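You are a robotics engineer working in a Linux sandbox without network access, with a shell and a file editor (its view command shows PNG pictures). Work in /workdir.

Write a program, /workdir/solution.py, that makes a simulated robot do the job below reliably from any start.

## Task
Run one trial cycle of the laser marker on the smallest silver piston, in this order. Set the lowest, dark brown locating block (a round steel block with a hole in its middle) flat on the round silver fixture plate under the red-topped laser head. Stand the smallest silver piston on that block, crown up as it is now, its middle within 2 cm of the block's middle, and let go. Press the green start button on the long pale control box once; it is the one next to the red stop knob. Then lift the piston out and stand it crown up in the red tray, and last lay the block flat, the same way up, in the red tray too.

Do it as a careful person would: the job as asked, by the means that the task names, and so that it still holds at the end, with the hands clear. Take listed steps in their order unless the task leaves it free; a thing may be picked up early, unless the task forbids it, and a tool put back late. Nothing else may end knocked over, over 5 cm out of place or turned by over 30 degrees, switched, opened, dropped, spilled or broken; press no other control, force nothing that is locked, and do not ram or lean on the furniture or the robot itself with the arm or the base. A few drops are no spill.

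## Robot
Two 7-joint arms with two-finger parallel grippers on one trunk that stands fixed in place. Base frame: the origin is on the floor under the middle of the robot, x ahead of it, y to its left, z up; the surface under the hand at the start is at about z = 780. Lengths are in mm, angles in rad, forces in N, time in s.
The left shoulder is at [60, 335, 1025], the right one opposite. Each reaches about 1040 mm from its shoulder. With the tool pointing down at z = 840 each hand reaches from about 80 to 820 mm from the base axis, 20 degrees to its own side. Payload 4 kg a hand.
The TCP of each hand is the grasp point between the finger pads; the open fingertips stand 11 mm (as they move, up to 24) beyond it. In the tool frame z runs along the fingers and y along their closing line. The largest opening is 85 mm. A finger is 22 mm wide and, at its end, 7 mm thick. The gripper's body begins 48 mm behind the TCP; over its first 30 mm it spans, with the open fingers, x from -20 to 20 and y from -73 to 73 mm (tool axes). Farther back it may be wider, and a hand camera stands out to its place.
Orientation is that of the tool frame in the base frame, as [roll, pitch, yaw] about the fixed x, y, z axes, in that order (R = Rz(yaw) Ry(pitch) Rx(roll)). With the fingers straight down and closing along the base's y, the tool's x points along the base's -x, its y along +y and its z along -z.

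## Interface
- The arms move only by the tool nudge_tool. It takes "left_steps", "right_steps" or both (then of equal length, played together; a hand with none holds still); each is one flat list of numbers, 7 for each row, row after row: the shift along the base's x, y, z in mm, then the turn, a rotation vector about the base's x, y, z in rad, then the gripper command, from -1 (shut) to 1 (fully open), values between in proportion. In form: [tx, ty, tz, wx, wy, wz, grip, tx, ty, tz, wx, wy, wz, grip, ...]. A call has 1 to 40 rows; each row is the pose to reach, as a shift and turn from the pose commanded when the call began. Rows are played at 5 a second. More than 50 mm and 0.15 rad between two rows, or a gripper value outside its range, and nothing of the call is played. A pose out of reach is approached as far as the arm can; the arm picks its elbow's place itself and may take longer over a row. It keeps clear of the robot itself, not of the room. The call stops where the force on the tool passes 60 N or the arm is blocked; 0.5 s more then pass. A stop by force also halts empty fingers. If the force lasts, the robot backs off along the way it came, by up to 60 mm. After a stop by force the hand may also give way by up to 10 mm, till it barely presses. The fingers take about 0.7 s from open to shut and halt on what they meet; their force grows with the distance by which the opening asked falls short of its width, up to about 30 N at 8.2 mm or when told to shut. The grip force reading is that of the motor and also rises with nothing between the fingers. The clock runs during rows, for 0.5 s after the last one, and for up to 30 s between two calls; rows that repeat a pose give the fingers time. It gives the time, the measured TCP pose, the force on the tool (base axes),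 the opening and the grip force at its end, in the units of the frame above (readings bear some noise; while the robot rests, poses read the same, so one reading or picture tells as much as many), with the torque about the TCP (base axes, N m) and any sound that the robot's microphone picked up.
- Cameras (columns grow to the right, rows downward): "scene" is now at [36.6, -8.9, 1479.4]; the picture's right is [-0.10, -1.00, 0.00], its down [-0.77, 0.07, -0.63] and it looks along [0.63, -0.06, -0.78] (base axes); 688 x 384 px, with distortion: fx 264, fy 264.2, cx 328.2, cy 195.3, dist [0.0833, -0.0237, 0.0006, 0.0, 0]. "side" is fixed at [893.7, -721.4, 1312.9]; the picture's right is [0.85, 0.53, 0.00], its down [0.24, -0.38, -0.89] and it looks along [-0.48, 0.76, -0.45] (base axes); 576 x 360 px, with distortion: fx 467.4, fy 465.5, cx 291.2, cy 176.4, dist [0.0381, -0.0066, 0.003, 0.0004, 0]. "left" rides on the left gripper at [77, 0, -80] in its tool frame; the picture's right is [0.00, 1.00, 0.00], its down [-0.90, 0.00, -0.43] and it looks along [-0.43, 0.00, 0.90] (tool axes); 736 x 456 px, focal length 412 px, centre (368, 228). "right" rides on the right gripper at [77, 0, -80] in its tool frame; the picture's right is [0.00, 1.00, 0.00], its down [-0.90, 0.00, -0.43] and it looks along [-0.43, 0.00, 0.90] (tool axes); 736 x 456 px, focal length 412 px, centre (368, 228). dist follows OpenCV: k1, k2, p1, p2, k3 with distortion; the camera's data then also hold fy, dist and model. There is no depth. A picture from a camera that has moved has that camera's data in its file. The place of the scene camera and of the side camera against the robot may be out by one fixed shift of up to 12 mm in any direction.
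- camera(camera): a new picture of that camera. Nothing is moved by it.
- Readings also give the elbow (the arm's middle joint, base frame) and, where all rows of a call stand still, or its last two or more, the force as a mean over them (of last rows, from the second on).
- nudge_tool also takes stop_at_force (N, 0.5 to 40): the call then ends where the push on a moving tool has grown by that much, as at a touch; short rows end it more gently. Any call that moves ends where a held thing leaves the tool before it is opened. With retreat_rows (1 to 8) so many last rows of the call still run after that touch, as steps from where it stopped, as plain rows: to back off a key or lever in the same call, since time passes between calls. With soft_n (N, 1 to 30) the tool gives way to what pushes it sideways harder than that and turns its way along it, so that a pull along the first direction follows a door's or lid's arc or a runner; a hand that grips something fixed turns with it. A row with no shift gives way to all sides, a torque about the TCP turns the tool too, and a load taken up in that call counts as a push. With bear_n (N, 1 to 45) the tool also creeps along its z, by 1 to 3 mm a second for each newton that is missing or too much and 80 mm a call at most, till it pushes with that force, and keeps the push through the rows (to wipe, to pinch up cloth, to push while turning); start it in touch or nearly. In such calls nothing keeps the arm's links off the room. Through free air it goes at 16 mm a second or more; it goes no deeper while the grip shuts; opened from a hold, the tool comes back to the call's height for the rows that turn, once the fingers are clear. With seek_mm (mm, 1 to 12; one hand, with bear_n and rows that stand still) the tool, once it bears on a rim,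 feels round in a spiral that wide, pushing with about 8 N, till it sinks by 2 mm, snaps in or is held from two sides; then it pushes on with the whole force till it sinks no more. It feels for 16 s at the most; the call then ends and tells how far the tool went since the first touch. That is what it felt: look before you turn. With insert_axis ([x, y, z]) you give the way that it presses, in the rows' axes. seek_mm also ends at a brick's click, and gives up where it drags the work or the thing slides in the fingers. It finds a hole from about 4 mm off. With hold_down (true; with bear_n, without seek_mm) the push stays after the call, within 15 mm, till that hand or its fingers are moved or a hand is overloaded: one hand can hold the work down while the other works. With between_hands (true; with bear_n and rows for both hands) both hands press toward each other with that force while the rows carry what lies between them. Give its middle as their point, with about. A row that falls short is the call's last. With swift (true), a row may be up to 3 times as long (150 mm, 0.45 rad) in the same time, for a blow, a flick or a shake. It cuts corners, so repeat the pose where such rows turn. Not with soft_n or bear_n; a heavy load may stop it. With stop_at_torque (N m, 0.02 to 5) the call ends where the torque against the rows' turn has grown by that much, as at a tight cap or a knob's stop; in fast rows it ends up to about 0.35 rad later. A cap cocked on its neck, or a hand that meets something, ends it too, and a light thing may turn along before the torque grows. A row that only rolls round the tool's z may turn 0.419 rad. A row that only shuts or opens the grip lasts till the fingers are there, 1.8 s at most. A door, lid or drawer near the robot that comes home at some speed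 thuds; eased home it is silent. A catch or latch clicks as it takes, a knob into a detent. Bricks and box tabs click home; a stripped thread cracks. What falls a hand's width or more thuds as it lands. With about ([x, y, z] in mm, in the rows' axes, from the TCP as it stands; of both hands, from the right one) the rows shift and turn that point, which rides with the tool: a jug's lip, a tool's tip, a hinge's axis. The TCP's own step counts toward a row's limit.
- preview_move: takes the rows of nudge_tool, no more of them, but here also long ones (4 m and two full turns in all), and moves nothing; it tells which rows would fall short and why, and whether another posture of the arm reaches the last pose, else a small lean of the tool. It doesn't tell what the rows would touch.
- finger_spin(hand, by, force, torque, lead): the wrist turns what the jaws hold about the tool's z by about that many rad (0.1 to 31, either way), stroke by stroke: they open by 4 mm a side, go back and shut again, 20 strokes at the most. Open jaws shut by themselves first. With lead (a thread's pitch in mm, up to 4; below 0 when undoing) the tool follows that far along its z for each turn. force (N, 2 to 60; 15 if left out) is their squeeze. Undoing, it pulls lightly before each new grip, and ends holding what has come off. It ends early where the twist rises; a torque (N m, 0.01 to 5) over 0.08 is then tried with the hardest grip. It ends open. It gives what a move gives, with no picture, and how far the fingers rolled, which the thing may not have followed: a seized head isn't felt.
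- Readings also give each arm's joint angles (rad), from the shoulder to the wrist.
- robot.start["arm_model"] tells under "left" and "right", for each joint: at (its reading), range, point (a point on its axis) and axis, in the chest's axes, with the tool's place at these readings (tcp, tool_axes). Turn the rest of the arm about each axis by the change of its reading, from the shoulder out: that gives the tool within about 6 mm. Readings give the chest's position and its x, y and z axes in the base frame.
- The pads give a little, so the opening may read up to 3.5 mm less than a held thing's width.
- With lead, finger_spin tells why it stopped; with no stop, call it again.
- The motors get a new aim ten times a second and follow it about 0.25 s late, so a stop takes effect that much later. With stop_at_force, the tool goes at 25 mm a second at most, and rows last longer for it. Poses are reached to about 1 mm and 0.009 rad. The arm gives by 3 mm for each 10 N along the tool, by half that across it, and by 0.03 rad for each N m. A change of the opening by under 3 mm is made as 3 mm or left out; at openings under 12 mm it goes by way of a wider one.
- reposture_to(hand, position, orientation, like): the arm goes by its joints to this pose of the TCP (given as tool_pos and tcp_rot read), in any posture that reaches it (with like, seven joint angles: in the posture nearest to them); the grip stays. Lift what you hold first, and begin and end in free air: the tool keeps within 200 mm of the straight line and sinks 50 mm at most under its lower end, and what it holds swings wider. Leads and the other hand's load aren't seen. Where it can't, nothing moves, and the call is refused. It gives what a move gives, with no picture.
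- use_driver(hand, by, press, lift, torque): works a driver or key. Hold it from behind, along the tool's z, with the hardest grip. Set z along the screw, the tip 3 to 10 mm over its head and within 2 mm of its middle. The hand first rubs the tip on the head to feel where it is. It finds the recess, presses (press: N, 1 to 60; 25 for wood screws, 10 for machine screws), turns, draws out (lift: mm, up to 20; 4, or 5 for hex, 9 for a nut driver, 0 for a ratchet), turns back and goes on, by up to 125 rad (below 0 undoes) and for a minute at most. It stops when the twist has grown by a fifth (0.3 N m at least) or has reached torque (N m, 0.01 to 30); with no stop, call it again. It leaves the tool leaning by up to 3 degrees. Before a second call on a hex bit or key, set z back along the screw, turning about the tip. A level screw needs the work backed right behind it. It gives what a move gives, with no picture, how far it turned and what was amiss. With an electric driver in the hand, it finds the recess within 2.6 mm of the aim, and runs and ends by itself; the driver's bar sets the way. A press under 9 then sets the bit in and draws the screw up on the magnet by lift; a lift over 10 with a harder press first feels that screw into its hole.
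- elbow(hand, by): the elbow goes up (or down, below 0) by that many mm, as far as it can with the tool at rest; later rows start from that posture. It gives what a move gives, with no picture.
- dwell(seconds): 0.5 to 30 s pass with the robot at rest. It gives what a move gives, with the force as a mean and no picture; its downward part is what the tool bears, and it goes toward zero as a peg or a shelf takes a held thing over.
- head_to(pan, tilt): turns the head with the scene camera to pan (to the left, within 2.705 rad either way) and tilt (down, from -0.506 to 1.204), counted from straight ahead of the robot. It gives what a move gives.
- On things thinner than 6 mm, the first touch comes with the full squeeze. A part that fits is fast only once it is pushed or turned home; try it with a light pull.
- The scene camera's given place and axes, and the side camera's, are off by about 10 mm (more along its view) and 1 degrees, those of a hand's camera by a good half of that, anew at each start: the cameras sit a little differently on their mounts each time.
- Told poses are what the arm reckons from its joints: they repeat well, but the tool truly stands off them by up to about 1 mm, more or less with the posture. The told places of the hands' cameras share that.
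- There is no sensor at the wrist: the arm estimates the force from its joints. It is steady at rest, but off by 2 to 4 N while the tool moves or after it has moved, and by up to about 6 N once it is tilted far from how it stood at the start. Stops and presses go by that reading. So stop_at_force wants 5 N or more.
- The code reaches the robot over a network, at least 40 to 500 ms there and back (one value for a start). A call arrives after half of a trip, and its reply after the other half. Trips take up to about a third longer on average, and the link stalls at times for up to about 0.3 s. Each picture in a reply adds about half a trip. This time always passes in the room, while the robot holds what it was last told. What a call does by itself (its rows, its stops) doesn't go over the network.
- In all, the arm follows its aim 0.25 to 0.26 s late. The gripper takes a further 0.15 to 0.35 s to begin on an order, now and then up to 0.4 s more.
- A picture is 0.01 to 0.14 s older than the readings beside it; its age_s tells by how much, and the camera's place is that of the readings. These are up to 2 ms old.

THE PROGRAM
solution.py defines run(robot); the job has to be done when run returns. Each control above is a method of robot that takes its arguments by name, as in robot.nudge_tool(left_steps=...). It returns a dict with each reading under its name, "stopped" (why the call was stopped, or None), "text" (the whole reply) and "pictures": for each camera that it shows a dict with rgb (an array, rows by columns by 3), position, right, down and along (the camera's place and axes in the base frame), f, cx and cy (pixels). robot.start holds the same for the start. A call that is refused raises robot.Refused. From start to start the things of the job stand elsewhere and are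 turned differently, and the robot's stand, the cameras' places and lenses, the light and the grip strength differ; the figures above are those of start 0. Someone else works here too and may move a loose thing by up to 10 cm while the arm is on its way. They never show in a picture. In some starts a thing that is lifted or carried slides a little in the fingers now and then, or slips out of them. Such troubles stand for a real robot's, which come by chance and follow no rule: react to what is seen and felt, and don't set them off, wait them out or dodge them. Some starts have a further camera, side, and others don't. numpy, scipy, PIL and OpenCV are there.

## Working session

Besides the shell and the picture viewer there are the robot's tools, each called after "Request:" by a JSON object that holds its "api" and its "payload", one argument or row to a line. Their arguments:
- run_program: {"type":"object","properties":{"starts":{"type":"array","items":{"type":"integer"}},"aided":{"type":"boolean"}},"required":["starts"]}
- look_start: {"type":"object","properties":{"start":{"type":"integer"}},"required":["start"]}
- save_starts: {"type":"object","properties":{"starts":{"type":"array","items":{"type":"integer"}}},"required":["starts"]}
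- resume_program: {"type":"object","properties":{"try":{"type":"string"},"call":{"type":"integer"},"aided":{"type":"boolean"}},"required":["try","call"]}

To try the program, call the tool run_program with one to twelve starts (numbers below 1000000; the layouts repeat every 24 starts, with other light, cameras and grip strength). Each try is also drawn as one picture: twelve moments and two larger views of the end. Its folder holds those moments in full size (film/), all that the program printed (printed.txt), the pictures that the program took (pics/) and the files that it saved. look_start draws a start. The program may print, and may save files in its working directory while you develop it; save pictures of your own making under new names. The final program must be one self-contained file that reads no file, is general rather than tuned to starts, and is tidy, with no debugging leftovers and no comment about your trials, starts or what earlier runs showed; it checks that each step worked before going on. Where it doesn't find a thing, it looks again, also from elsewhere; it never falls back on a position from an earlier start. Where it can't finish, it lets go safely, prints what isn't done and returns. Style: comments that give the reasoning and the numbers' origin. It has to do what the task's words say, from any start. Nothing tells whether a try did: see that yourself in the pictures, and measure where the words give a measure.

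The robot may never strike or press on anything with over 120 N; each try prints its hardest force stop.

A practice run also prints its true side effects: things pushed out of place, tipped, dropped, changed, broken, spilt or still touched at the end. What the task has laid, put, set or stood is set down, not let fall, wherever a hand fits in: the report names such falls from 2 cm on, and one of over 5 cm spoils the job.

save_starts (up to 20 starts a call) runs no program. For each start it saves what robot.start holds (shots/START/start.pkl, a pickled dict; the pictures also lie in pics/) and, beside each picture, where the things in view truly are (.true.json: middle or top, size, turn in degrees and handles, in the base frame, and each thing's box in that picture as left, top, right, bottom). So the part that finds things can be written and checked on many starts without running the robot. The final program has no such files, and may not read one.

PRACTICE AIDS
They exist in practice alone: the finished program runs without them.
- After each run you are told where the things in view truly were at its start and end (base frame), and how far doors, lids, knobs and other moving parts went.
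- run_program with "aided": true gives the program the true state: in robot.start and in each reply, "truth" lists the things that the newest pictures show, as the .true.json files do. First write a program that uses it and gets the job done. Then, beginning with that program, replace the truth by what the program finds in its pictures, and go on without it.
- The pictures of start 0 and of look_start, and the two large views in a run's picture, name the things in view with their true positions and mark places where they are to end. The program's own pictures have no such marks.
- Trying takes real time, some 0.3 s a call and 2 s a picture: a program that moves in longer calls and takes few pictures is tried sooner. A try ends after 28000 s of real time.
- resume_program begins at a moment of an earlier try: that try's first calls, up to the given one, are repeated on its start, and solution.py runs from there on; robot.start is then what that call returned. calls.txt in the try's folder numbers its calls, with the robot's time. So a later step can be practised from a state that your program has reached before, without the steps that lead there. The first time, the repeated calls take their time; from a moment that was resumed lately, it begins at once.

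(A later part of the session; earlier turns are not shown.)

View /workdir/pics/a.png

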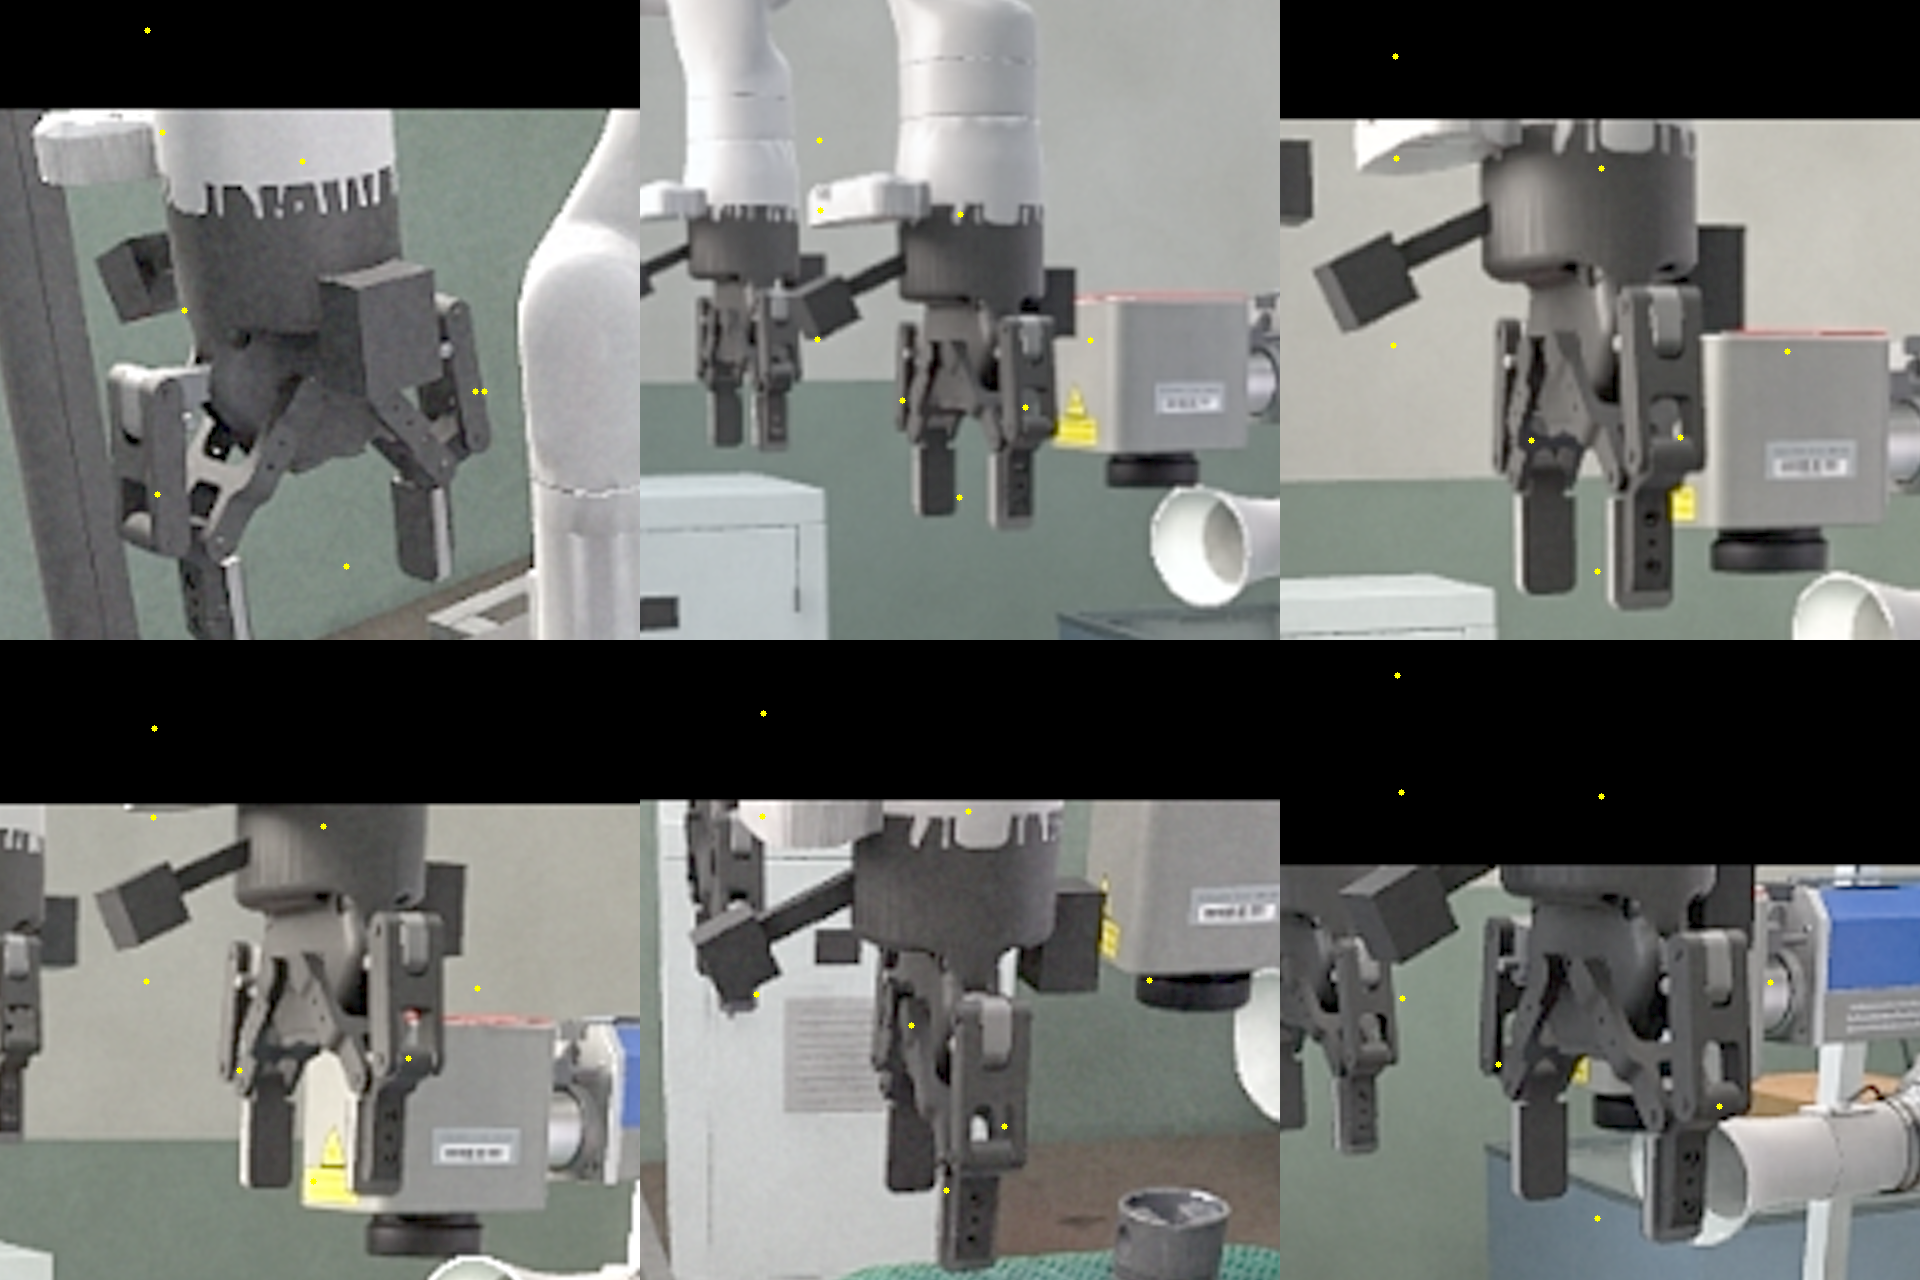

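```bash
cd /workdir; cat > solution.py <<'E'
import numpy as np, pickle
from scipy.spatial.transform import Rotation as Ro

def lean(psi, tilt):
    z=np.array([np.sin(tilt)*np.cos(psi),np.sin(tilt)*np.sin(psi),-np.cos(tilt)])
    x=np.array([np.cos(tilt)*np.cos(psi),np.cos(tilt)*np.sin(psi),np.sin(tilt)])
    return np.c_[x,np.cross(z,x),z]

class Arm:
    def __init__(s,robot,side):
        s.r=robot; s.side=side; s.last=robot.start; s.grip=1
        s.psi=-np.pi if side=='left' else np.pi; s.tilt=0
    @property
    def p(s): return np.array(s.last[s.side+'_tool_pos'])
    @property
    def R(s): return Ro.from_euler('xyz',s.last[s.side+'_tcp_rot']).as_matrix()
    def go(s,p,psi=None,tilt=None,step=30,**kw):
        p=np.array(p,float); psi=s.psi if psi is None else psi; tilt=s.tilt if tilt is None else tilt
        p0=s.p
        n=int(max(1,np.ceil(np.linalg.norm(p-p0)/step),np.ceil(np.hypot(psi-s.psi,tilt-s.tilt)/0.11)))
        way=[(p0+(p-p0)*k/n,lean(s.psi+(psi-s.psi)*k/n,s.tilt+(tilt-s.tilt)*k/n)) for k in range(1,n+1)]
        while way:
            rows=[]
            for q,R in way[:40]: rows+=[*(q-s.p),*Ro.from_matrix(R@s.R.T).as_rotvec(),s.grip]
            way=way[40:]
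            s.last=s.r.nudge_tool(**{s.side+'_steps':[float(v) for v in rows]},**kw)
            if s.last['stopped']: break
        s.psi,s.tilt=psi,tilt
        l=s.last; h=s.side
        print('go',np.round(p),round(psi,2),round(tilt,2),'->',s.p,'rot err',np.round(Ro.from_matrix(lean(psi,tilt)@s.R.T).as_rotvec(),3),'F',l[h+'_wrist_force'],'w',l[h+'_width'],l[h+'_gripper_force'],'q',l[h+'_joint angles'],'el',l[h+'_elbow'],'t',l['t'],l['stopped'],list(l.get('pictures',{})))
    def jaws(s,g):
        s.grip=g
        s.last=s.r.nudge_tool(**{s.side+'_steps':[0,0,0,0,0,0,g]*3}); print(s.last['text'])

def run(robot):
    T={t['name']:t for t in robot.start['truth']}
    L=Arm(robot,'left'); Rr=Arm(robot,'right')
    Rr.go([350,-650,1150],np.pi*0.75)
    B=np.array(T['low dark locating block']['centre']); P=np.array(T['small silver piston']['centre']); F=np.array(T['marking fixture']['top'])
    r=robot.head_to(pan=0.0,tilt=0.95); print(r['text']); robot.camera(camera='scene')
    L.go([450,150,1000],-0.5,0.6)
    r=robot.camera(camera='left'); print(r['text'], r.keys())
    L.go([B[0],B[1],930],-0.8,0.6); robot.camera(camera='left')
    L.go([B[0],B[1],850]); robot.camera(camera='left')
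    L.go([B[0],B[1],804],step=10); robot.camera(camera='left')
    L.jaws(-1); robot.camera(camera='left')
    L.go([B[0],B[1],880],step=10); robot.camera(camera='left')
    L.go([F[0]-200,F[1],880],0.0); robot.camera(camera='left')
    L.go([F[0]-100,F[1],830],0.0); robot.camera(camera='left')
    L.go([F[0],F[1],830],0.0,step=10,stop_at_force=10); robot.camera(camera='left'); robot.camera(camera='side')
    L.go([F[0],F[1],795],0.0,step=2,stop_at_force=8); print(L.last['text']); robot.camera(camera='left')
    L.jaws(1); robot.camera(camera='left')
    L.go([F[0]-60,F[1],880],step=10); robot.camera(camera='left')
    L.go([F[0]-200,F[1],900]); robot.camera(camera='left')
    L.go([P[0],P[1],930],0,0.7); robot.camera(camera='left')
    L.go([P[0],P[1],812],step=10); robot.camera(camera='left')
    L.jaws(-1); robot.camera(camera='left')
    L.go([P[0],P[1],870],step=10)
    L.go([F[0]-120,F[1],870],0.0); robot.camera(camera='left')
    L.go([F[0],F[1],870],0.0,step=10,stop_at_force=10); robot.camera(camera='left'); robot.camera(camera='side')
    L.go([F[0],F[1],835],0.0,step=2,stop_at_force=8); print(L.last['text'])
    L.jaws(1); robot.camera(camera='left')
    L.go([F[0]-100,F[1],880],step=10); robot.camera(camera='left')
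    L.go([F[0]-250,F[1],950]); robot.camera(camera='left')
    G=np.array(T['green start button']['handles'][0])
    L.go([G[0],G[1],950],-0.9,0.6); robot.camera(camera='left')
    L.jaws(-1); robot.camera(camera='left')
    robot.head_to(pan=0.0,tilt=0.6); robot.camera(camera='scene')
E
```

```text
(no output)
```

Request:
{"api": "run_program", "payload": {
  "starts": [0],
  "aided": true
}}

```text
start 0: the program ran to its end; ended at 85 s after 55 calls; force stops 0; side effects: none; picture: runs/003_start0/film.png
truly, at the start (base frame, mm): low dark locating block middle [349.0, 178.0, 797.0], turned 35.0 degrees; marking fixture top [791.0, 306.0, 781.0], turned -90.0 degrees; small silver piston middle [532.0, 183.0, 804.0], turned -132.0 degrees; green start button middle [588.0, -275.0, 826.0], slid to -0.0 (shut 0.0, open 2.0); reject tray top [402.0, -247.0, 784.0], turned 175.0 degrees; red reject tray middle [402.0, -247.0, 802.0], turned 175.0 degrees; red stop knob middle [588.0, -341.0, 852.0], slid to 0.0 (shut 0.0, open 7.0); extractor switch middle [585.0, -407.0, 834.0], turned to 40.0 degrees (shut -40.0, open 40.0); grade dial middle [585.0, -472.0, 834.0], turned to -45.0 degrees (shut -45.0, open 45.0); dark piston middle [707.0, -37.0, 822.0], turned 28.0 degrees
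truly, at the end (base frame, mm): low dark locating block middle [349.0, 178.0, 797.0], turned 35.0 degrees; marking fixture top [791.0, 306.0, 781.0], turned -90.0 degrees; small silver piston middle [790.0, 315.0, 811.0], turned -129.0 degrees; green start button middle [588.0, -275.0, 826.0], slid to -0.0 (shut 0.0, open 2.0); reject tray top [402.0, -247.0, 784.0], turned 175.0 degrees; red stop knob middle [588.0, -341.0, 852.0], slid to 0.0 (shut 0.0, open 7.0); extractor switch middle [585.0, -407.0, 834.0], turned to 40.0 degrees (shut -40.0, open 40.0); computer mouse middle [735.0, -300.0, 802.0], turned -78.0 degrees; grade dial middle [585.0, -472.0, 834.0], turned to -45.0 degrees (shut -45.0, open 45.0); red reject tray middle [402.0, -247.0, 802.0], turned 175.0 degrees; blue mouse mat middle [775.0, -256.0, 781.0], turned -77.0 degrees; blue reset button middle [588.0, -531.0, 826.0], slid to -0.0 (shut 0.0, open 2.0); small cleaning brush middle [690.0, -500.0, 797.0], turned -90.0 degrees; dark piston middle [707.0, -37.0, 822.0], turned 28.0 degrees; silver piston middle [833.0, -190.0, 821.0], turned -30.0 degrees; bench scale tare button middle [764.0, -530.0, 799.0], slid to -0.0 (shut 0.0, open 2.0)
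truly, parts that move: green start button slides from 0 (shut) to 2 (open) mm: -0 at the start, -0 to -0 on the way, -0 at the end; red stop knob slides from 0 (shut) to 7 (open) mm: 0 at the start, 0 to 0 on the way, 0 at the end; extractor switch turns from -40 (shut) to 40 (open) degrees: 40 at the start, 40 to 40 on the way, 40 at the end; grade dial turns from -45 (shut) to 45 (open) degrees: -45 at the start, -45 to -45 on the way, -45 at the end; blue reset button slides from 0 (shut) to 2 (open) mm: -0 at the start, -0 to -0 on the way, -0 at the end; laser head slides from 0 (shut) to 60 (open) mm: -0 at the start, -0 to -0 on the way, -0 at the end; bench scale tare button slides from 0 (shut) to 2 (open) mm: -0 at the start, -0 to -0 on the way, -0 at the end
-4.189]
chest position: [0.0, 0.0, 1024.8]
chest axes: [[1.0, 0.0, 0.0], [0.0, 1.0, 0.0], [0.0, 0.0, 1.0]]
head pan, tilt: [0.0, 0.951]
t: 69.3
left_tool_pos: [791.4, 306.7, 835.3]
left_tcp_rot: [-3.135, -0.704, -0.004]
left_wrist_force: [-1.6, -0.5, -2.3]
left_mean force: [-1.52, -0.63, -2.64]
left_torque: [0.13, -0.51, -0.26]
left_width: 85.3
left_gripper_force: 0.1
left_joint angles: [0.054, 0.853, 0.016, 1.536, 0.461, 0.056, -0.497]
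left_elbow: [377.0, 318.0, 1301.0]
right_tool_pos: [350.1, -650.0, 1150.3]
right_tcp_rot: [3.14, 0.0, 2.356]
right_wrist_force: [0.0, -2.2, -2.2]
right_mean force: [0.1, -2.13, -2.14]
right_torque: [0.31, 0.18, 0.09]
right_width: 85.3
right_gripper_force: 0.0
right_joint angles: [-1.262, 0.354, -0.674, 1.168, 0.218, 1.689, 3.002]
right_elbow: [97.0, -468.0, 1421.1]
left joints allow a turn about the tool's z of: [4.363, -4.189]
chest position: [0.0, 0.0, 1024.8]
chest axes: [[1.0, 0.0, 0.0], [0.0, 1.0, 0.0], [0.0, 0.0, 1.0]]
head pan, tilt: [0.0, 0.951]
go [691. 306. 880.] 0.0 0.7 -> [690.4 305.  880.1] rot err [-0.    -0.002 -0.002] F [-0.3, -0.2, -1.8] w 85.3 0.0 q [0.134, 0.616, 0.113, 1.883, 0.428, -0.058, -0.501] el [301.9, 303.1, 1368.1] t 72.5 None []
go [541. 306. 950.] 0.0 0.7 -> [541.7 306.7 949.5] rot err [-0.    -0.002 -0.002] F [-1.1, -1.1, -0.4] w 85.3 0.0 q [0.305, 0.218, 0.267, 2.271, 0.379, -0.04, -0.45] el [150.0, 306.9, 1434.8] t 75.3 None []
go [ 588. -275.  950.] -0.9 0.6 -> [ 587.9 -275.3  950.6] rot err [ 0.002 -0.002  0.005] F [-2.0, 0.5, -2.0] w 85.3 0.0 q [0.702, 0.913, -0.339, 0.951, 0.342, 0.716, -0.119] el [317.1, 120.1, 1284.0] t 81.1 None []
t: 83.4
left_tool_pos: [587.9, -275.1, 950.8]
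left_tcp_rot: [3.138, -0.602, -0.902]
left_wrist_force: [-2.0, 0.6, -2.1]
left_mean force: [-2.02, 0.52, -2.01]
left_torque: [-0.09, -0.55, 0.02]
left_width: 0.0
left_gripper_force: 24.7
left_joint angles: [0.702, 0.913, -0.339, 0.951, 0.342, 0.716, -0.119]
left_elbow: [317.1, 120.1, 1284.0]
right_tool_pos: [350.1, -650.0, 1150.3]
right_tcp_rot: [3.14, 0.0, 2.356]
right_wrist_force: [-0.9, -1.7, -2.9]
right_mean force: [-0.83, -1.63, -2.92]
right_torque: [0.36, -0.05, 0.31]
right_width: 85.3
right_gripper_force: 0.0
right_joint angles: [-1.262, 0.354, -0.674, 1.168, 0.218, 1.689, 3.002]
right_elbow: [97.0, -468.0, 1421.1]
left joints allow a turn about the tool's z of: [3.491, -3.491]
chest position: [0.0, 0.0, 1024.8]
chest axes: [[1.0, 0.0, 0.0], [0.0, 1.0, 0.0], [0.0, 0.0, 1.0]]
head pan, tilt: [0.0, 0.951]
```

```bash
cd /workdir/runs/003_start0; ls . pics film; grep -E '^go|width|stopp|sound' printed.txt | cut -c1-260; head -20 calls.txt | cut -c1-200
```

```text
.:
calls.txt
film
film.png
pics
printed.txt
solution.py

film:
00_0s.png
01_5s.png
02_11s.png
03_17s.png
04_32s.png
05_39s.png
06_51s.png
07_56s.png
08_67s.png
09_73s.png
10_85s.png
11_85s.png

pics:
000_left.json
000_left.png
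000_right.json
000_right.png
000_scene.json
000_scene.png
000_side.json
000_side.png
004_scene.json
004_scene.png
007_left.json
007_left.png
009_left.json
009_left.png
012_left.json
012_left.png
014_left.json
014_left.png
016_left.json
016_left.png
018_left.json
018_left.png
021_left.json
021_left.png
023_left.json
023_left.png
026_left.json
026_left.png
027_side.json
027_side.png
029_left.json
029_left.png
032_left.json
032_left.png
034_left.json
034_left.png
036_left.json
036_left.png
039_left.json
039_left.png
041_left.json
041_left.png
044_left.json
044_left.png
047_left.json
047_left.png
051_left.json
051_left.png
052_side.json
052_side.png
056_left.json
056_left.png
058_left.json
058_left.png
061_left.json
061_left.png
064_left.json
064_left.png
066_left.json
066_left.png
068_scene.json
068_scene.png
go [ 350. -650. 1150.] 2.36 0 -> [ 350.1 -650.1 1150.5] rot err [-0.005  0.003  0.002] F [0.1, -1.9, -1.3] w 85.3 0.1 q [-1.264, 0.356, -0.675, 1.164, 0.216, 1.693, 3.002] el [97.0, -467.9, 1421.0] t 3.8 None []
left_width: 85.3
right_width: 85.3
go [ 450.  150. 1000.] -0.5 0.6 -> [ 449.5  149.5 1000.8] rot err [ 0.002  0.001 -0.002] F [-1.8, -0.2, -0.2] w 85.3 0.0 q [0.127, 0.017, -0.258, 2.201, -0.194, 0.332, 0.279] el [66.2, 334.9, 1446.3] t 11.2 None []
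taken dict_keys(['stopped', 'text', 'taken', 'truth', 'pictures'])
go [349. 178. 930.] -0.8 0.6 -> [349.5 177.7 929.5] rot err [-0.     0.     0.008] F [-1.9, -1.2, -1.6] w 85.3 0.0 q [-1.222, 0.305, -1.59, 2.532, 0.246, 0.08, 0.283] el [90.1, 447.0, 1428.1] t 15.6 None []
go [349. 178. 850.] -0.8 0.6 -> [350.1 178.3 927.9] rot err [-0.002 -0.001  0.005] F [-0.8, -1.0, -1.7] w 85.3 0.1 q [-1.201, 0.326, -1.587, 2.534, 0.595, 0.086, -0.07] el [96.0, 455.1, 1425.0] t 17.3 None []
go [349. 178. 804.] -0.8 0.6 -> [351.4 178.1 925.5] rot err [-0.008 -0.01   0.006] F [-0.6, -0.5, -1.4] w 85.3 0.0 q [-1.159, 0.342, -1.566, 2.525, 0.778, 0.108, -0.26] el [103.0, 458.1, 1423.1] t 18.6 None []
left_width: 0.0
right_width: 85.3
go [349. 178. 880.] -0.8 0.6 -> [351.8 177.7 923.7] rot err [-0.008 -0.01   0.006] F [-1.2, -0.2, -0.8] w 0.0 22.6 q [-1.133, 0.356, -1.553, 2.527, 0.958, 0.115, -0.445] el [109.0, 461.9, 1421.1] t 22.3 None []
go [591. 306. 880.] 0.0 0.6 -> [592.2 306.6 880.2] rot err [ 0.005 -0.001  0.001] F [-2.0, 0.2, -0.7] w 0.0 21.8 q [0.119, 0.464, 0.08, 2.108, 0.25, -0.03, -0.312] el [247.9, 313.0, 1401.0] t 25.4 None []
go [691. 306. 830.] 0.0 0.6 -> [689.8 306.2 829.4] rot err [-0.005 -0.003 -0.008] F [-2.3, -0.4, -1.2] w 0.0 22.1 q [0.096, 0.714, 0.061, 1.815, 0.237, 0.017, -0.305] el [335.0, 309.0, 1342.8] t 27.2 None []
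go [791. 306. 830.] 0.0 0.6 -> [791.5 305.9 830.5] rot err [0.005 0.006 0.001] F [-1.4, -0.3, -0.8] w 0.0 22.4 q [0.007, 0.874, -0.056, 1.429, 0.239, 0.237, -0.246] el [382.9, 333.2, 1294.8] t 32.2 None []
go [791. 306. 795.] 0.0 0.6 -> [791.1 305.7 813.6] rot err [-0.005  0.006  0.001] F [-1.4, -0.9, 0.2] w 0.0 22.4 q [0.026, 0.901, -0.031, 1.438, 0.241, 0.204, -0.255] el [390.0, 326.9, 1285.9] t 36.1 stopped in row 14 (left hand): the force on the tool changed
left_width: 0.0
right_width: 85.3
stopped in row 14 (left hand): the force on the tool changed by as much as was asked; the commanded pose now lies on the row's line, as far along as the tool got
left_width: 85.3
right_width: 85.3
go [731. 306. 880.] 0.0 0.6 -> [730.6 306.3 879.7] rot err [0.001 0.002 0.003] F [0.3, 0.0, -1.1] w 85.3 0.1 q [0.014, 0.688, -0.045, 1.637, 0.232, 0.222, -0.251] el [327.1, 331.9, 1350.0] t 41.4 None []
go [591. 306. 900.] 0.0 0.6 -> [590.6 306.3 900. ] rot err [0.001 0.004 0.001] F [-2.0, -0.8, -1.5] w 85.3 0.1 q [0.108, 0.417, 0.061, 2.096, 0.23, 0.026, -0.286] el [230.8, 317.0, 1408.9] t 43.4 None []
go [532. 183. 930.] 0 0.7 -> [532.9 182.9 930.6] rot err [-0.003 -0.005 -0.002] F [-0.9, -1.0, -1.2] w 85.3 0.1 q [1.126, 0.387, 0.819, 2.231, 0.03, -0.005, -0.471] el [136.9, 186.0, 1412.8] t 45.3 None []
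go [532. 183. 812.] 0 0.7 -> [531.9 182.6 811.1] rot err [ 0.004  0.002 -0.002] F [-2.0, -0.9, -0.9] w 85.3 0.0 q [0.911, 0.723, 0.579, 2.334, 0.033, -0.447, -0.611] el [237.1, 112.1, 1338.0] t 48.6 None []
left_width: 55.6
right_width: 85.3
go [532. 183. 870.] 0 0.7 -> [531.3 183.  869.8] rot err [-0.004  0.002 -0.003] F [-1.9, -0.3, -3.5] w 55.6 29.7 q [0.997, 0.545, 0.674, 2.304, 0.03, -0.239, -0.536] el [186.0, 148.0, 1382.9] t 53.4 None []
go [671. 306. 870.] 0.0 0.7 -> [671.9 305.6 870. ] rot err [ 0.003 -0.006  0.007] F [-0.7, 0.7, -2.4] w 55.6 30.2 q [0.159, 0.609, 0.154, 1.951, 0.454, -0.12, -0.529] el [299.1, 297.1, 1369.0] t 56.2 None []
go [791. 306. 870.] 0.0 0.7 -> [790.5 306.3 870. ] rot err [ 0.003  0.002 -0.003] F [-2.4, -1.8, -2.9] w 55.6 29.9 q [0.007, 0.796, -0.058, 1.52, 0.466, 0.138, -0.476] el [361.1, 333.0, 1319.1] t 61.9 None []
go [791. 306. 835.] 0.0 0.7 -> [791.3 306.8 835.2] rot err [-0.005  0.002 -0.   ] F [-1.4, -1.1, -3.4] w 55.6 29.8 q [0.052, 0.853, 0.014, 1.536, 0.461, 0.056, -0.497] el [377.0, 318.0, 1301.0] t 67.5 None []
left_width: 55.6
right_width: 85.3
left_width: 85.3
right_width: 85.3
go [691. 306. 880.] 0.0 0.7 -> [690.4 305.  880.1] rot err [-0.    -0.002 -0.002] F [-0.3, -0.2, -1.8] w 85.3 0.0 q [0.134, 0.616, 0.113, 1.883, 0.428, -0.058, -0.501] el [301.9, 303.1, 1368.1] t 72.5 None []
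go [541. 306. 950.] 0.0 0.7 -> [541.7 306.7 949.5] rot err [-0.    -0.002 -0.002] F [-1.1, -1.1, -0.4] w 85.3 0.0 q [0.305, 0.218, 0.267, 2.271, 0.379, -0.04, -0.45] el [150.0, 306.9, 1434.8] t 75.3 None []
go [ 588. -275.  950.] -0.9 0.6 -> [ 587.9 -275.3  950.6] rot err [ 0.002 -0.002  0.005] F [-2.0, 0.5, -2.0] w 85.3 0.0 q [0.702, 0.913, -0.339, 0.951, 0.342, 0.716, -0.119] el [317.1, 120.1, 1284.0] t 81.1 None []
left_width: 0.0
right_width: 85.3
1 3.8 s nudge_tool
2 5.1 s head_to
3 5.2 s camera
4 11.2 s nudge_tool
5 11.4 s camera
6 15.6 s nudge_tool
7 15.7 s camera
8 17.3 s nudge_tool
9 17.6 s camera
10 18.6 s nudge_tool
11 18.8 s camera
12 21.2 s nudge_tool
13 21.3 s camera
14 22.3 s nudge_tool
15 22.5 s camera
16 25.4 s nudge_tool
17 25.6 s camera
18 27.2 s nudge_tool
19 27.3 s camera
20 32.2 s nudge_tool
```

View /workdir/runs/003_start0/film.png

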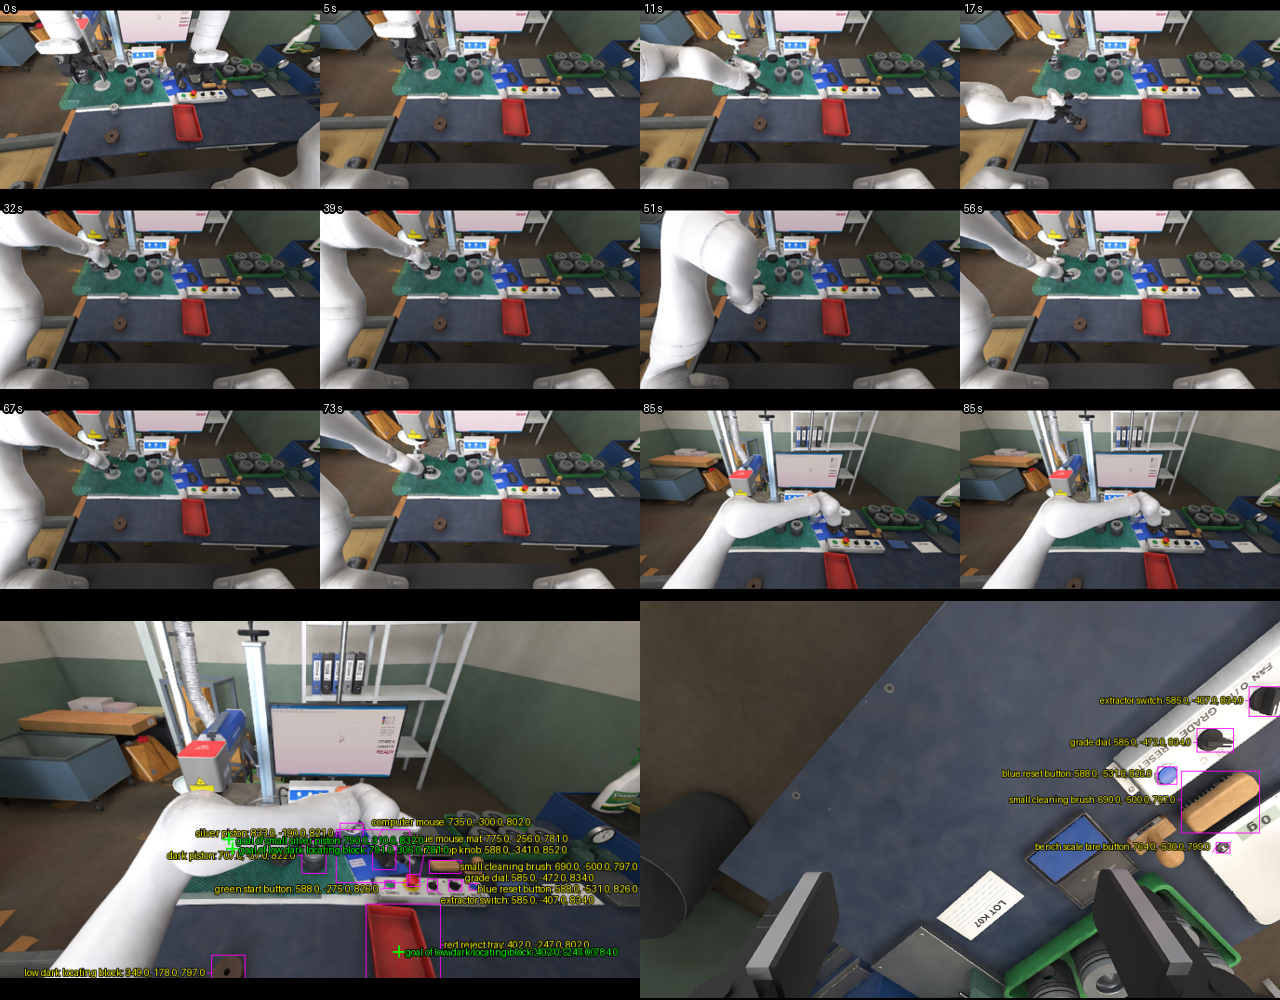

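```bash
cd /workdir; cat > mont.py <<'E'
import sys, cv2, numpy as np, os
def mont(files,out,cols=3,w=640):
    ims=[]
    for f in files:
        im=cv2.imread(f) if isinstance(f,str) else f
        im=cv2.resize(im,(w,int(w*456/736)),interpolation=cv2.INTER_AREA if im.shape[1]>w else cv2.INTER_CUBIC)
        if isinstance(f,str): cv2.putText(im,'/'.join([f.split('/')[-3][-12:],os.path.basename(f)[:-4]]) if f.count('/')>=2 else f,(5,16),0,0.5,(0,255,255),1)
        ims.append(im)
    while len(ims)%cols: ims.append(np.zeros_like(ims[0]))
    cv2.imwrite(out,np.vstack([np.hstack(ims[i:i+cols]) for i in range(0,len(ims),cols)]))
if __name__=='__main__':
    mont(sys.argv[3:],'/workdir/pics/a.png',int(sys.argv[1]),int(sys.argv[2]))
E
d=runs/003_start0/pics; python3 mont.py 3 600 $d/004_scene.png $d/007_left.png $d/009_left.png $d/023_left.png $d/034_left.png $d/039_left.png $d/044_left.png $d/047_left.png $d/052_side.png $d/058_left.png $d/064_left.png $d/066_left.png
```

```text
(no output)
```

View /workdir/pics/a.png

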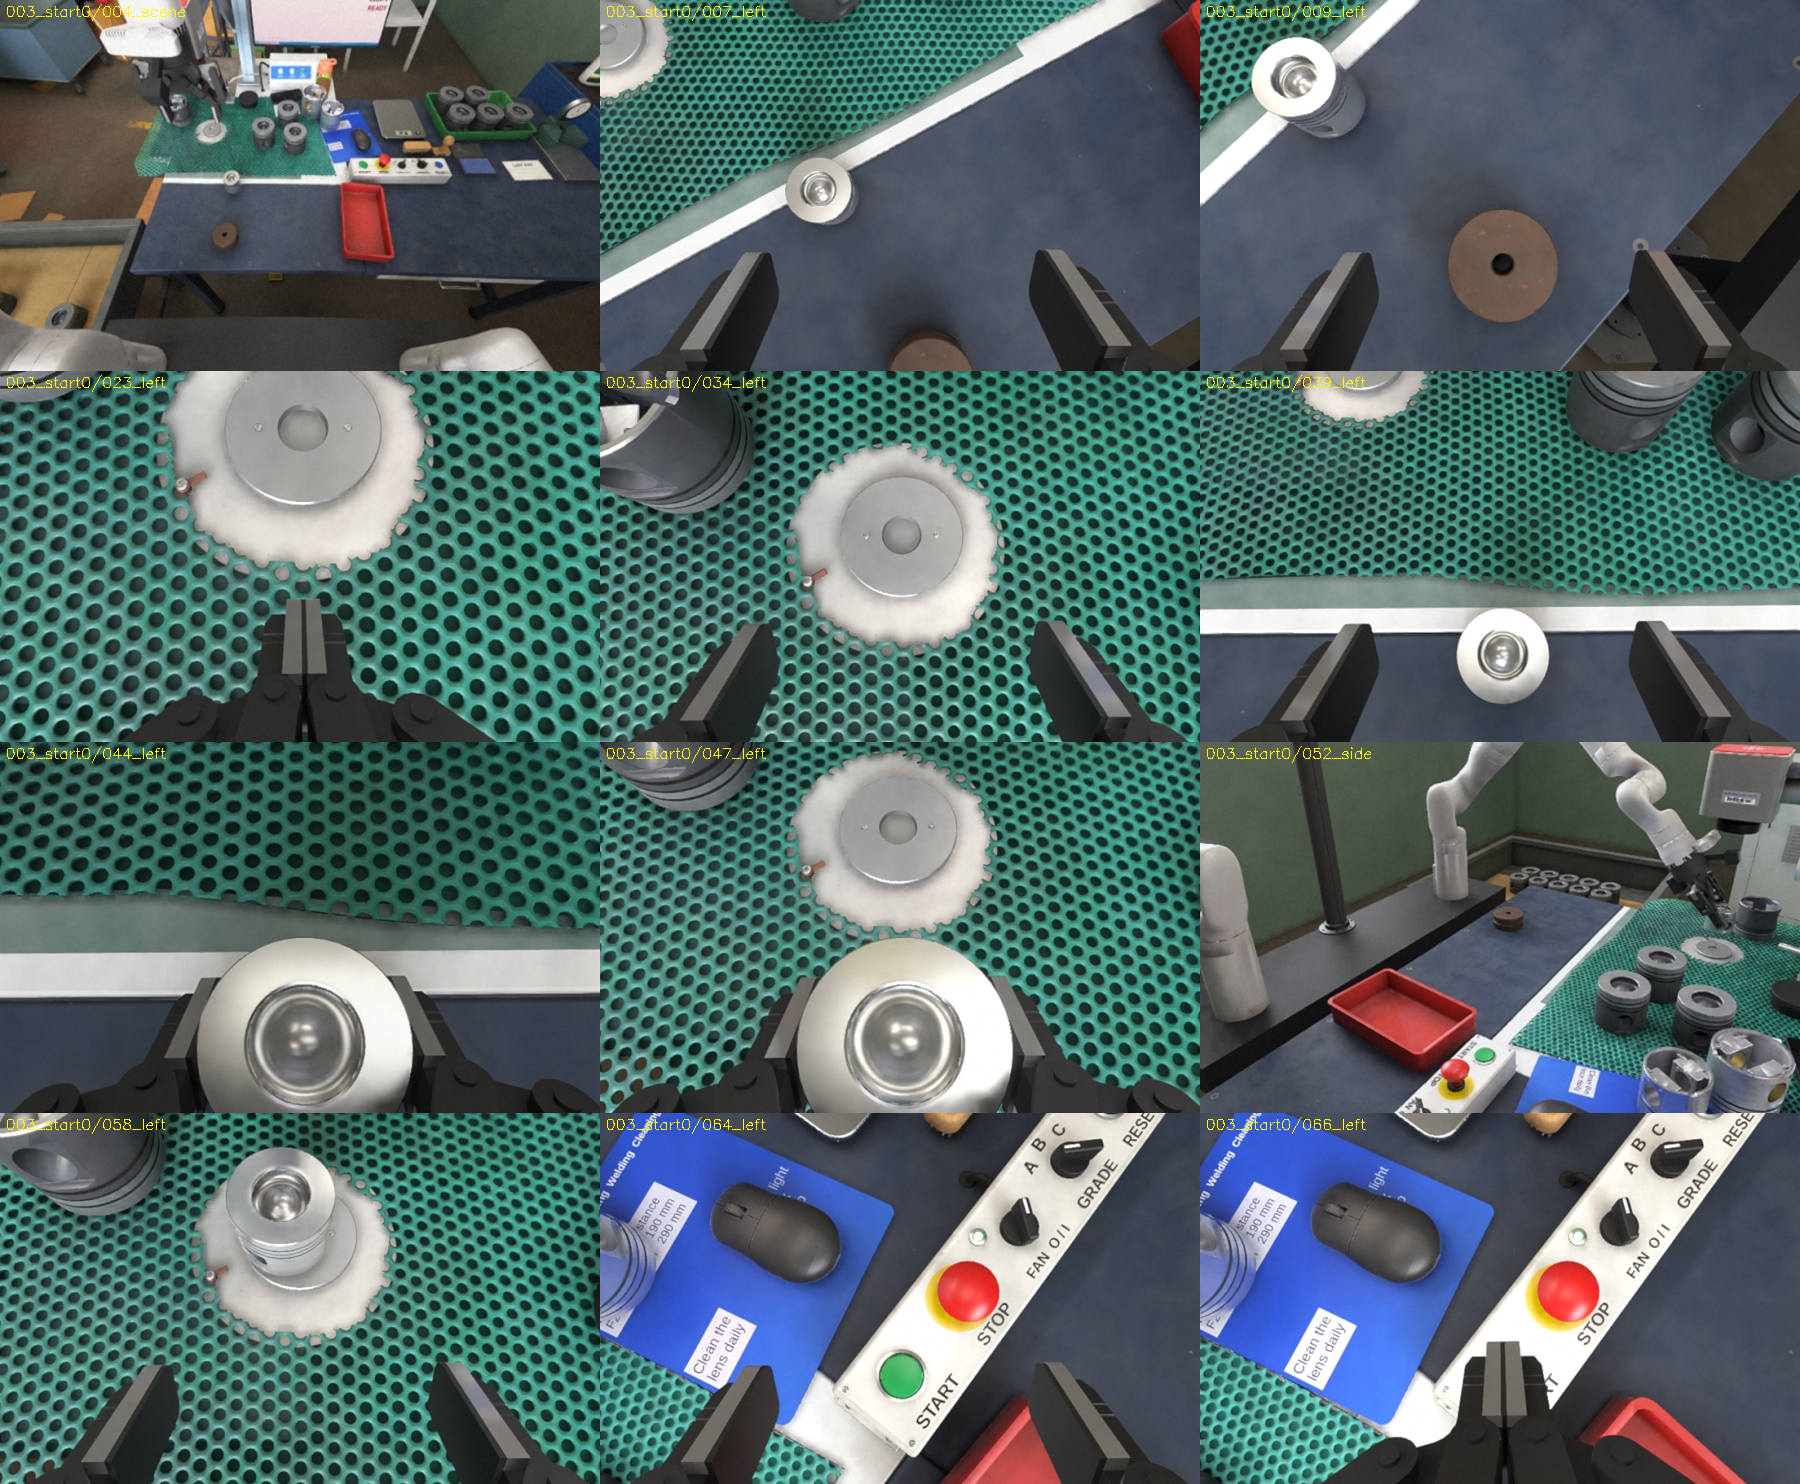

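```bash
cd /workdir; cat > aided.py <<'E'
import numpy as np, pickle
from scipy.spatial.transform import Rotation as Ro
TILT=0.63; L6=309.5
LOG=[]
def lean(psi, tilt):
    z=np.array([np.sin(tilt)*np.cos(psi),np.sin(tilt)*np.sin(psi),-np.cos(tilt)])
    x=np.array([np.cos(tilt)*np.cos(psi),np.cos(tilt)*np.sin(psi),np.sin(tilt)])
    return np.c_[x,np.cross(z,x),z]
S=np.array([60,335,1025.])
def span(p,psi,tilt=TILT): return np.linalg.norm(np.asarray(p)-L6*lean(psi,tilt)[:,2]-S)
def bearing(p): return np.arctan2(p[1]-S[1],p[0]-S[0])
def reach_psi(p,psi,tilt):
    b=bearing(p); c=np.linspace(-2.6,1.0,145)+b
    c=[a for a in np.r_[psi,c] if 285<span(p,a,tilt)<715 and (a<=b or span(p,b,tilt)>285)]
    return min(c,key=lambda a:abs(a-psi)) if c else b
def hand_pts(w):
    adv=np.sqrt(57.5**2-(w/2-5.7)**2)-44.2
    P=[]
    for s in (-1,1):
        for x in (-7,7):
            for z in (7,-8,-22): P.append((x,s*(w/2+4),z+adv,5))
        for x in (-14,0,14):
            P+= [(x,s*(w/2+25),-40+adv,6),(x,s*(w/2+11),-34+adv,6),(x,s*(w/4+46),-60,6),(x,s*66,-85,6)]
        P+=[(-57,s*12,-83,5),(-57,s*12,-110,5)]
    return np.array(P,float)
def clearance(p,psi,w,obs):
    H=hand_pts(w); Q=H[:,:3]@lean(psi,TILT).T+p
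    best=99
    for o in obs:
        if o[0]=='disc': d=np.linalg.norm(Q[:,:2]-o[1][:2],axis=1)-o[2]
        else:
            c,s=np.cos(o[2]),np.sin(o[2]); q=np.abs((Q[:,:2]-o[1][:2])@np.array([[c,-s],[s,c]]))-[108,63]
            d=np.abs(np.linalg.norm(np.maximum(q,0),axis=1)+np.minimum(q.max(1),0))-3
        dz=Q[:,2]-o[3]
        best=min(best,(np.where((d>0)&(dz>0),np.hypot(d,dz),np.maximum(d,dz))-H[:,3]).min())
    return best
class Lost(Exception): pass
class Arm:
    def __init__(s,robot,side):
        s.r=robot; s.side=side; s.last=robot.start; s.grip=1
        s.psi=-np.pi if side=='left' else np.pi; s.tilt=0; s.held=False
    @property
    def p(s): return np.array(s.last[s.side+'_tool_pos'])
    @property
    def R(s): return Ro.from_euler('xyz',s.last[s.side+'_tcp_rot']).as_matrix()
    def show(s,tag):
        l=s.last; h=s.side
        print(tag,'->',s.p,'F',l[h+'_wrist_force'],'w',l[h+'_width'],l[h+'_gripper_force'],'q',l[h+'_joint angles'],'t',l['t'],l['stopped'],[k+':'+str(l[k]) for k in l if 'sound' in k or 'hear' in k])
        ex=[x for x in l['text'].split('\n') if not x.startswith(('t:','left','right','chest','head'))]
        if ex: print('   TEXT',ex)
    def go(s,p,psi=None,tilt=None,step=30,plan=False,**kw):
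        p=np.array(p,float); psi=s.psi if psi is None else psi; tilt=s.tilt if tilt is None else tilt
        p0=s.p
        fine=[]
        for k in np.linspace(0,1,200):
            q=p0+(p-p0)*k; t=s.tilt+(tilt-s.tilt)*k; a=s.psi+(psi-s.psi)*k
            if plan: a=reach_psi(q,a,t)
            fine.append([*q,a,t])
        fine=np.array(fine); d=np.diff(fine,axis=0)
        u=np.r_[0,np.cumsum(np.maximum(np.linalg.norm(d[:,:3],axis=1)/step,np.hypot(d[:,3],d[:,4])/0.11)+1e-9)]
        n=int(np.ceil(u[-1])); way=np.array([np.interp(np.linspace(0,u[-1],n+1)[1:],u,c) for c in fine.T]).T
        while len(way):
            rows=[]
            for w in way[:40]: rows+=[*(w[:3]-s.p),*Ro.from_matrix(lean(*w[3:])@s.R.T).as_rotvec(),s.grip]
            way=way[40:]
            s.last=s.r.nudge_tool(**{s.side+'_steps':[float(v) for v in rows]},**kw)
            if s.last['stopped']: break
        x=s.R[:,0]; a=np.arctan2(x[1],x[0]); 
        s.psi,s.tilt=(fine[-1,3],tilt)
        if s.last['stopped']:
            m=fine[np.argmin(np.linalg.norm(fine[:,:3]-s.p,axis=1)),3]; s.psi=m+(a-m+np.pi)%(2*np.pi)-np.pi
        s.show(f'go {np.round(p)} {psi:.2f} '+('MISS ' if np.linalg.norm(s.p-p)>4 and not s.last['stopped'] else ''))
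        if s.held and (s.last[s.side+'_width']<45 or (s.last['stopped'] and 'force' not in s.last['stopped'])):
            raise Lost()
    def jaws(s,g):
        s.grip=g
        s.last=s.r.nudge_tool(**{s.side+'_steps':[0,0,0,0,0,0,g]*2}); s.show('jaws')

BL='low dark locating block'; PI='small silver piston'; TR='red reject tray'
def run(robot):
    T={t['name']:t for t in robot.start['truth']}
    A=Arm(robot,'left'); Rr=Arm(robot,'right')
    def look(cam='left',tag=''):
        r=robot.camera(camera=cam)
        for t in r['truth']:
            if t['name'] in (BL,PI,TR):
                o=T[t['name']]
                if np.linalg.norm(np.subtract(t['centre'],o['centre']))>1.5 or t['tilt']: print('   SEEN',tag,t['name'],o['centre'],'->',t['centre'],'tilt',t['tilt'],'yaw',o['yaw'],t['yaw'], 'rel',np.round(np.array(t['centre'])-A.p,1))
            T[t['name']]=t
        LOG.append(dict(cam=cam,tag=tag,pic=r['pictures'][cam],truth=r['truth'],p=A.p,R=A.R,held=A.held,w=A.last['left_width']))
    def obstacles(skip):
        o=[]
        for n,r in ((BL,36),(PI,28)):
            if n!=skip: o.append(('disc',np.array(T[n]['centre']),r,T[n]['foot_top_z'][1]))
        o.append(('tray',np.array(T[TR]['centre']),np.radians(T[TR]['yaw']),825))
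        return o
    def best_psi(p,w,obs):
        b=bearing(p); c=[a for a in b+np.arange(-2.4,0.9,0.05) if 295<span(p,a)<712 and (a<=b or span(p,b)>300)] or [b]
        sc=[min(clearance(p,a,w,obs),15)-3*abs(a-b) for a in c]
        return c[int(np.argmax(sc))],max(sc)
    GH={BL:25,PI:30}; W={BL:72,PI:56}
    F=np.array(T['marking fixture']['top'])+[0,0,6]
    def pick(n):
        for k in range(5):
            c=np.array(T[n]['centre'],float); g=np.r_[c[:2],T[n]['foot_top_z'][0]+GH[n]]
            if c[0]>F[0]-100:
                A.go([F[0]-130,F[1],930],0,TILT,plan=True); look(tag='fix '+n)
                c=np.array(T[n]['centre'],float); g=np.r_[c[:2],T[n]['foot_top_z'][0]+GH[n]]
                A.go([g[0]-80,g[1],862]); A.go([g[0],g[1],862],step=15,stop_at_force=12); look(tag='over '+n)
            else:
                a,sc=best_psi(g,85,obstacles(n)); print('pick',n,g,a,sc)
                A.go([*g[:2],930],a,TILT,plan=True); look(tag='hover '+n); look('scene')
                if np.linalg.norm(np.array(T[n]['centre'])-c)>3: continue
                A.go([*g[:2],g[2]+45],step=20); look(tag='low '+n)
                if np.linalg.norm(np.array(T[n]['centre'])-c)>3: A.go([*g[:2],930]); continue
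            A.go(g,step=8,stop_at_force=10)
            A.jaws(-1); look(tag='gripped '+n)
            if abs(A.last['left_width']-W[n])<5: A.held=True; return g
            A.jaws(1); A.go([*g[:2],862]); look('scene')
        raise RuntimeError
    def setdown(n,xy,z):
        A.go([*xy,z+GH[n]+10],step=8,stop_at_force=8); look(tag='above '+n)
        A.go([*xy,z+GH[n]-8],step=1.5,stop_at_force=7); look(tag='down '+n)
        A.held=False; A.jaws(1); look(tag='let go '+n)
    def to_fixture(n,z):
        g=pick(n)
        A.go([*g[:2],g[2]+20],step=10); look(tag='lifted '+n)
        A.go([*g[:2],838+GH[n]],step=15); look(tag='lifted more '+n)
        A.go([F[0]-200,F[1],838+GH[n]],0,plan=True); look(tag='carry '+n)
        A.go([F[0]-110,F[1],862],0); look(tag='carry2 '+n)
        A.go([F[0],F[1],862],0,step=15); setdown(n,F[:2],z)
        A.go([F[0],F[1],862],step=10); A.go([F[0]-80,F[1],865],step=15); A.go([F[0]-130,F[1],930]); look(tag='placed '+n)
    def to_tray(n,side):
        g=pick(n)
        A.go([*g[:2],862],step=10); look(tag='lifted '+n)
        A.go([F[0]-120,F[1],862],step=15); A.go([F[0]-220,F[1]-50,838+GH[n]]); look(tag='carry '+n)
        for k in range(3):
            c=np.array(T[TR]['centre'],float); y=np.radians(T[TR]['yaw']); u=np.array([np.cos(y),np.sin(y)])
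            if u@(c[:2]-S[:2])<0: u=-u
            xy=c[:2]+u*side
            a,sc=best_psi(np.r_[xy,784+GH[n]],85,obstacles(n)); print('tray',n,xy,a,sc)
            A.go([*xy,838+GH[n]],a,plan=True); look(tag='over tray '+n); look('scene')
            if np.linalg.norm(np.array(T[TR]['centre'])-c)<3: break
        setdown(n,xy,784)
        A.go([*xy,950],step=15); look(tag='in tray '+n)
    def retry(f,n,*a):
        for k in range(4):
            try: return f(n,*a)
            except Lost:
                print('LOST',n); A.held=False; look(tag='lost'); look('scene'); A.jaws(1)
                if A.p[0]>F[0]-130: A.go([F[0]-130,A.p[1],max(A.p[2],862)])
                A.go([*A.p[:2],950]); look(tag='after lost'); look('scene')
    try:
        Rr.go([330,-680,1200],np.pi*0.85)
        robot.head_to(pan=0.0,tilt=1.0); look('scene','survey')
        A.go([430,200,1080],-1.5,0.3,plan=True); look(tag='survey')
        A.go([400,-150,1050],-1.0,0.5,plan=True); look(tag='survey')
        A.go([F[0]-130,F[1],930],0,TILT,plan=True); look(tag='plate')
        retry(to_fixture,BL,787); retry(to_fixture,PI,821)
        G=np.array(T['green start button']['handles'][0]); b=bearing(G)
        A.go([*G[:2],930],b,plan=True); look(tag='button'); look('scene')
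        A.jaws(-1); xy=G[:2]-4.8*np.array([np.cos(b),np.sin(b)])
        A.go([*xy,864],step=15)
        for z in range(860,845,-2):
            A.go([*xy,z],step=1); r=robot.dwell(seconds=0.5); print('   dwell',r['left_tool_pos'],r['left_mean force'],[x for x in r['text'].split('\n') if not x.startswith(('t:','left','right','chest','head'))])
            r=robot.camera(camera='scene'); print('   btn',[t['now'] for t in r['truth'] if t['name']=='green start button'])
            if A.last['left_wrist_force'][2]>22: break
        A.go([*xy,930],step=15); A.jaws(1); look(tag='pressed')
        A.go([420,-50,950],plan=True)
        robot.head_to(pan=0.0,tilt=0.6); look('scene','monitor'); robot.head_to(pan=0.0,tilt=1.0)
        retry(to_tray,PI,50); retry(to_tray,BL,-45)
        look('scene','end')
    finally:
        pickle.dump(LOG,open('log.pkl','wb'))
E
cp aided.py solution.py
```

```text
(no output)
```

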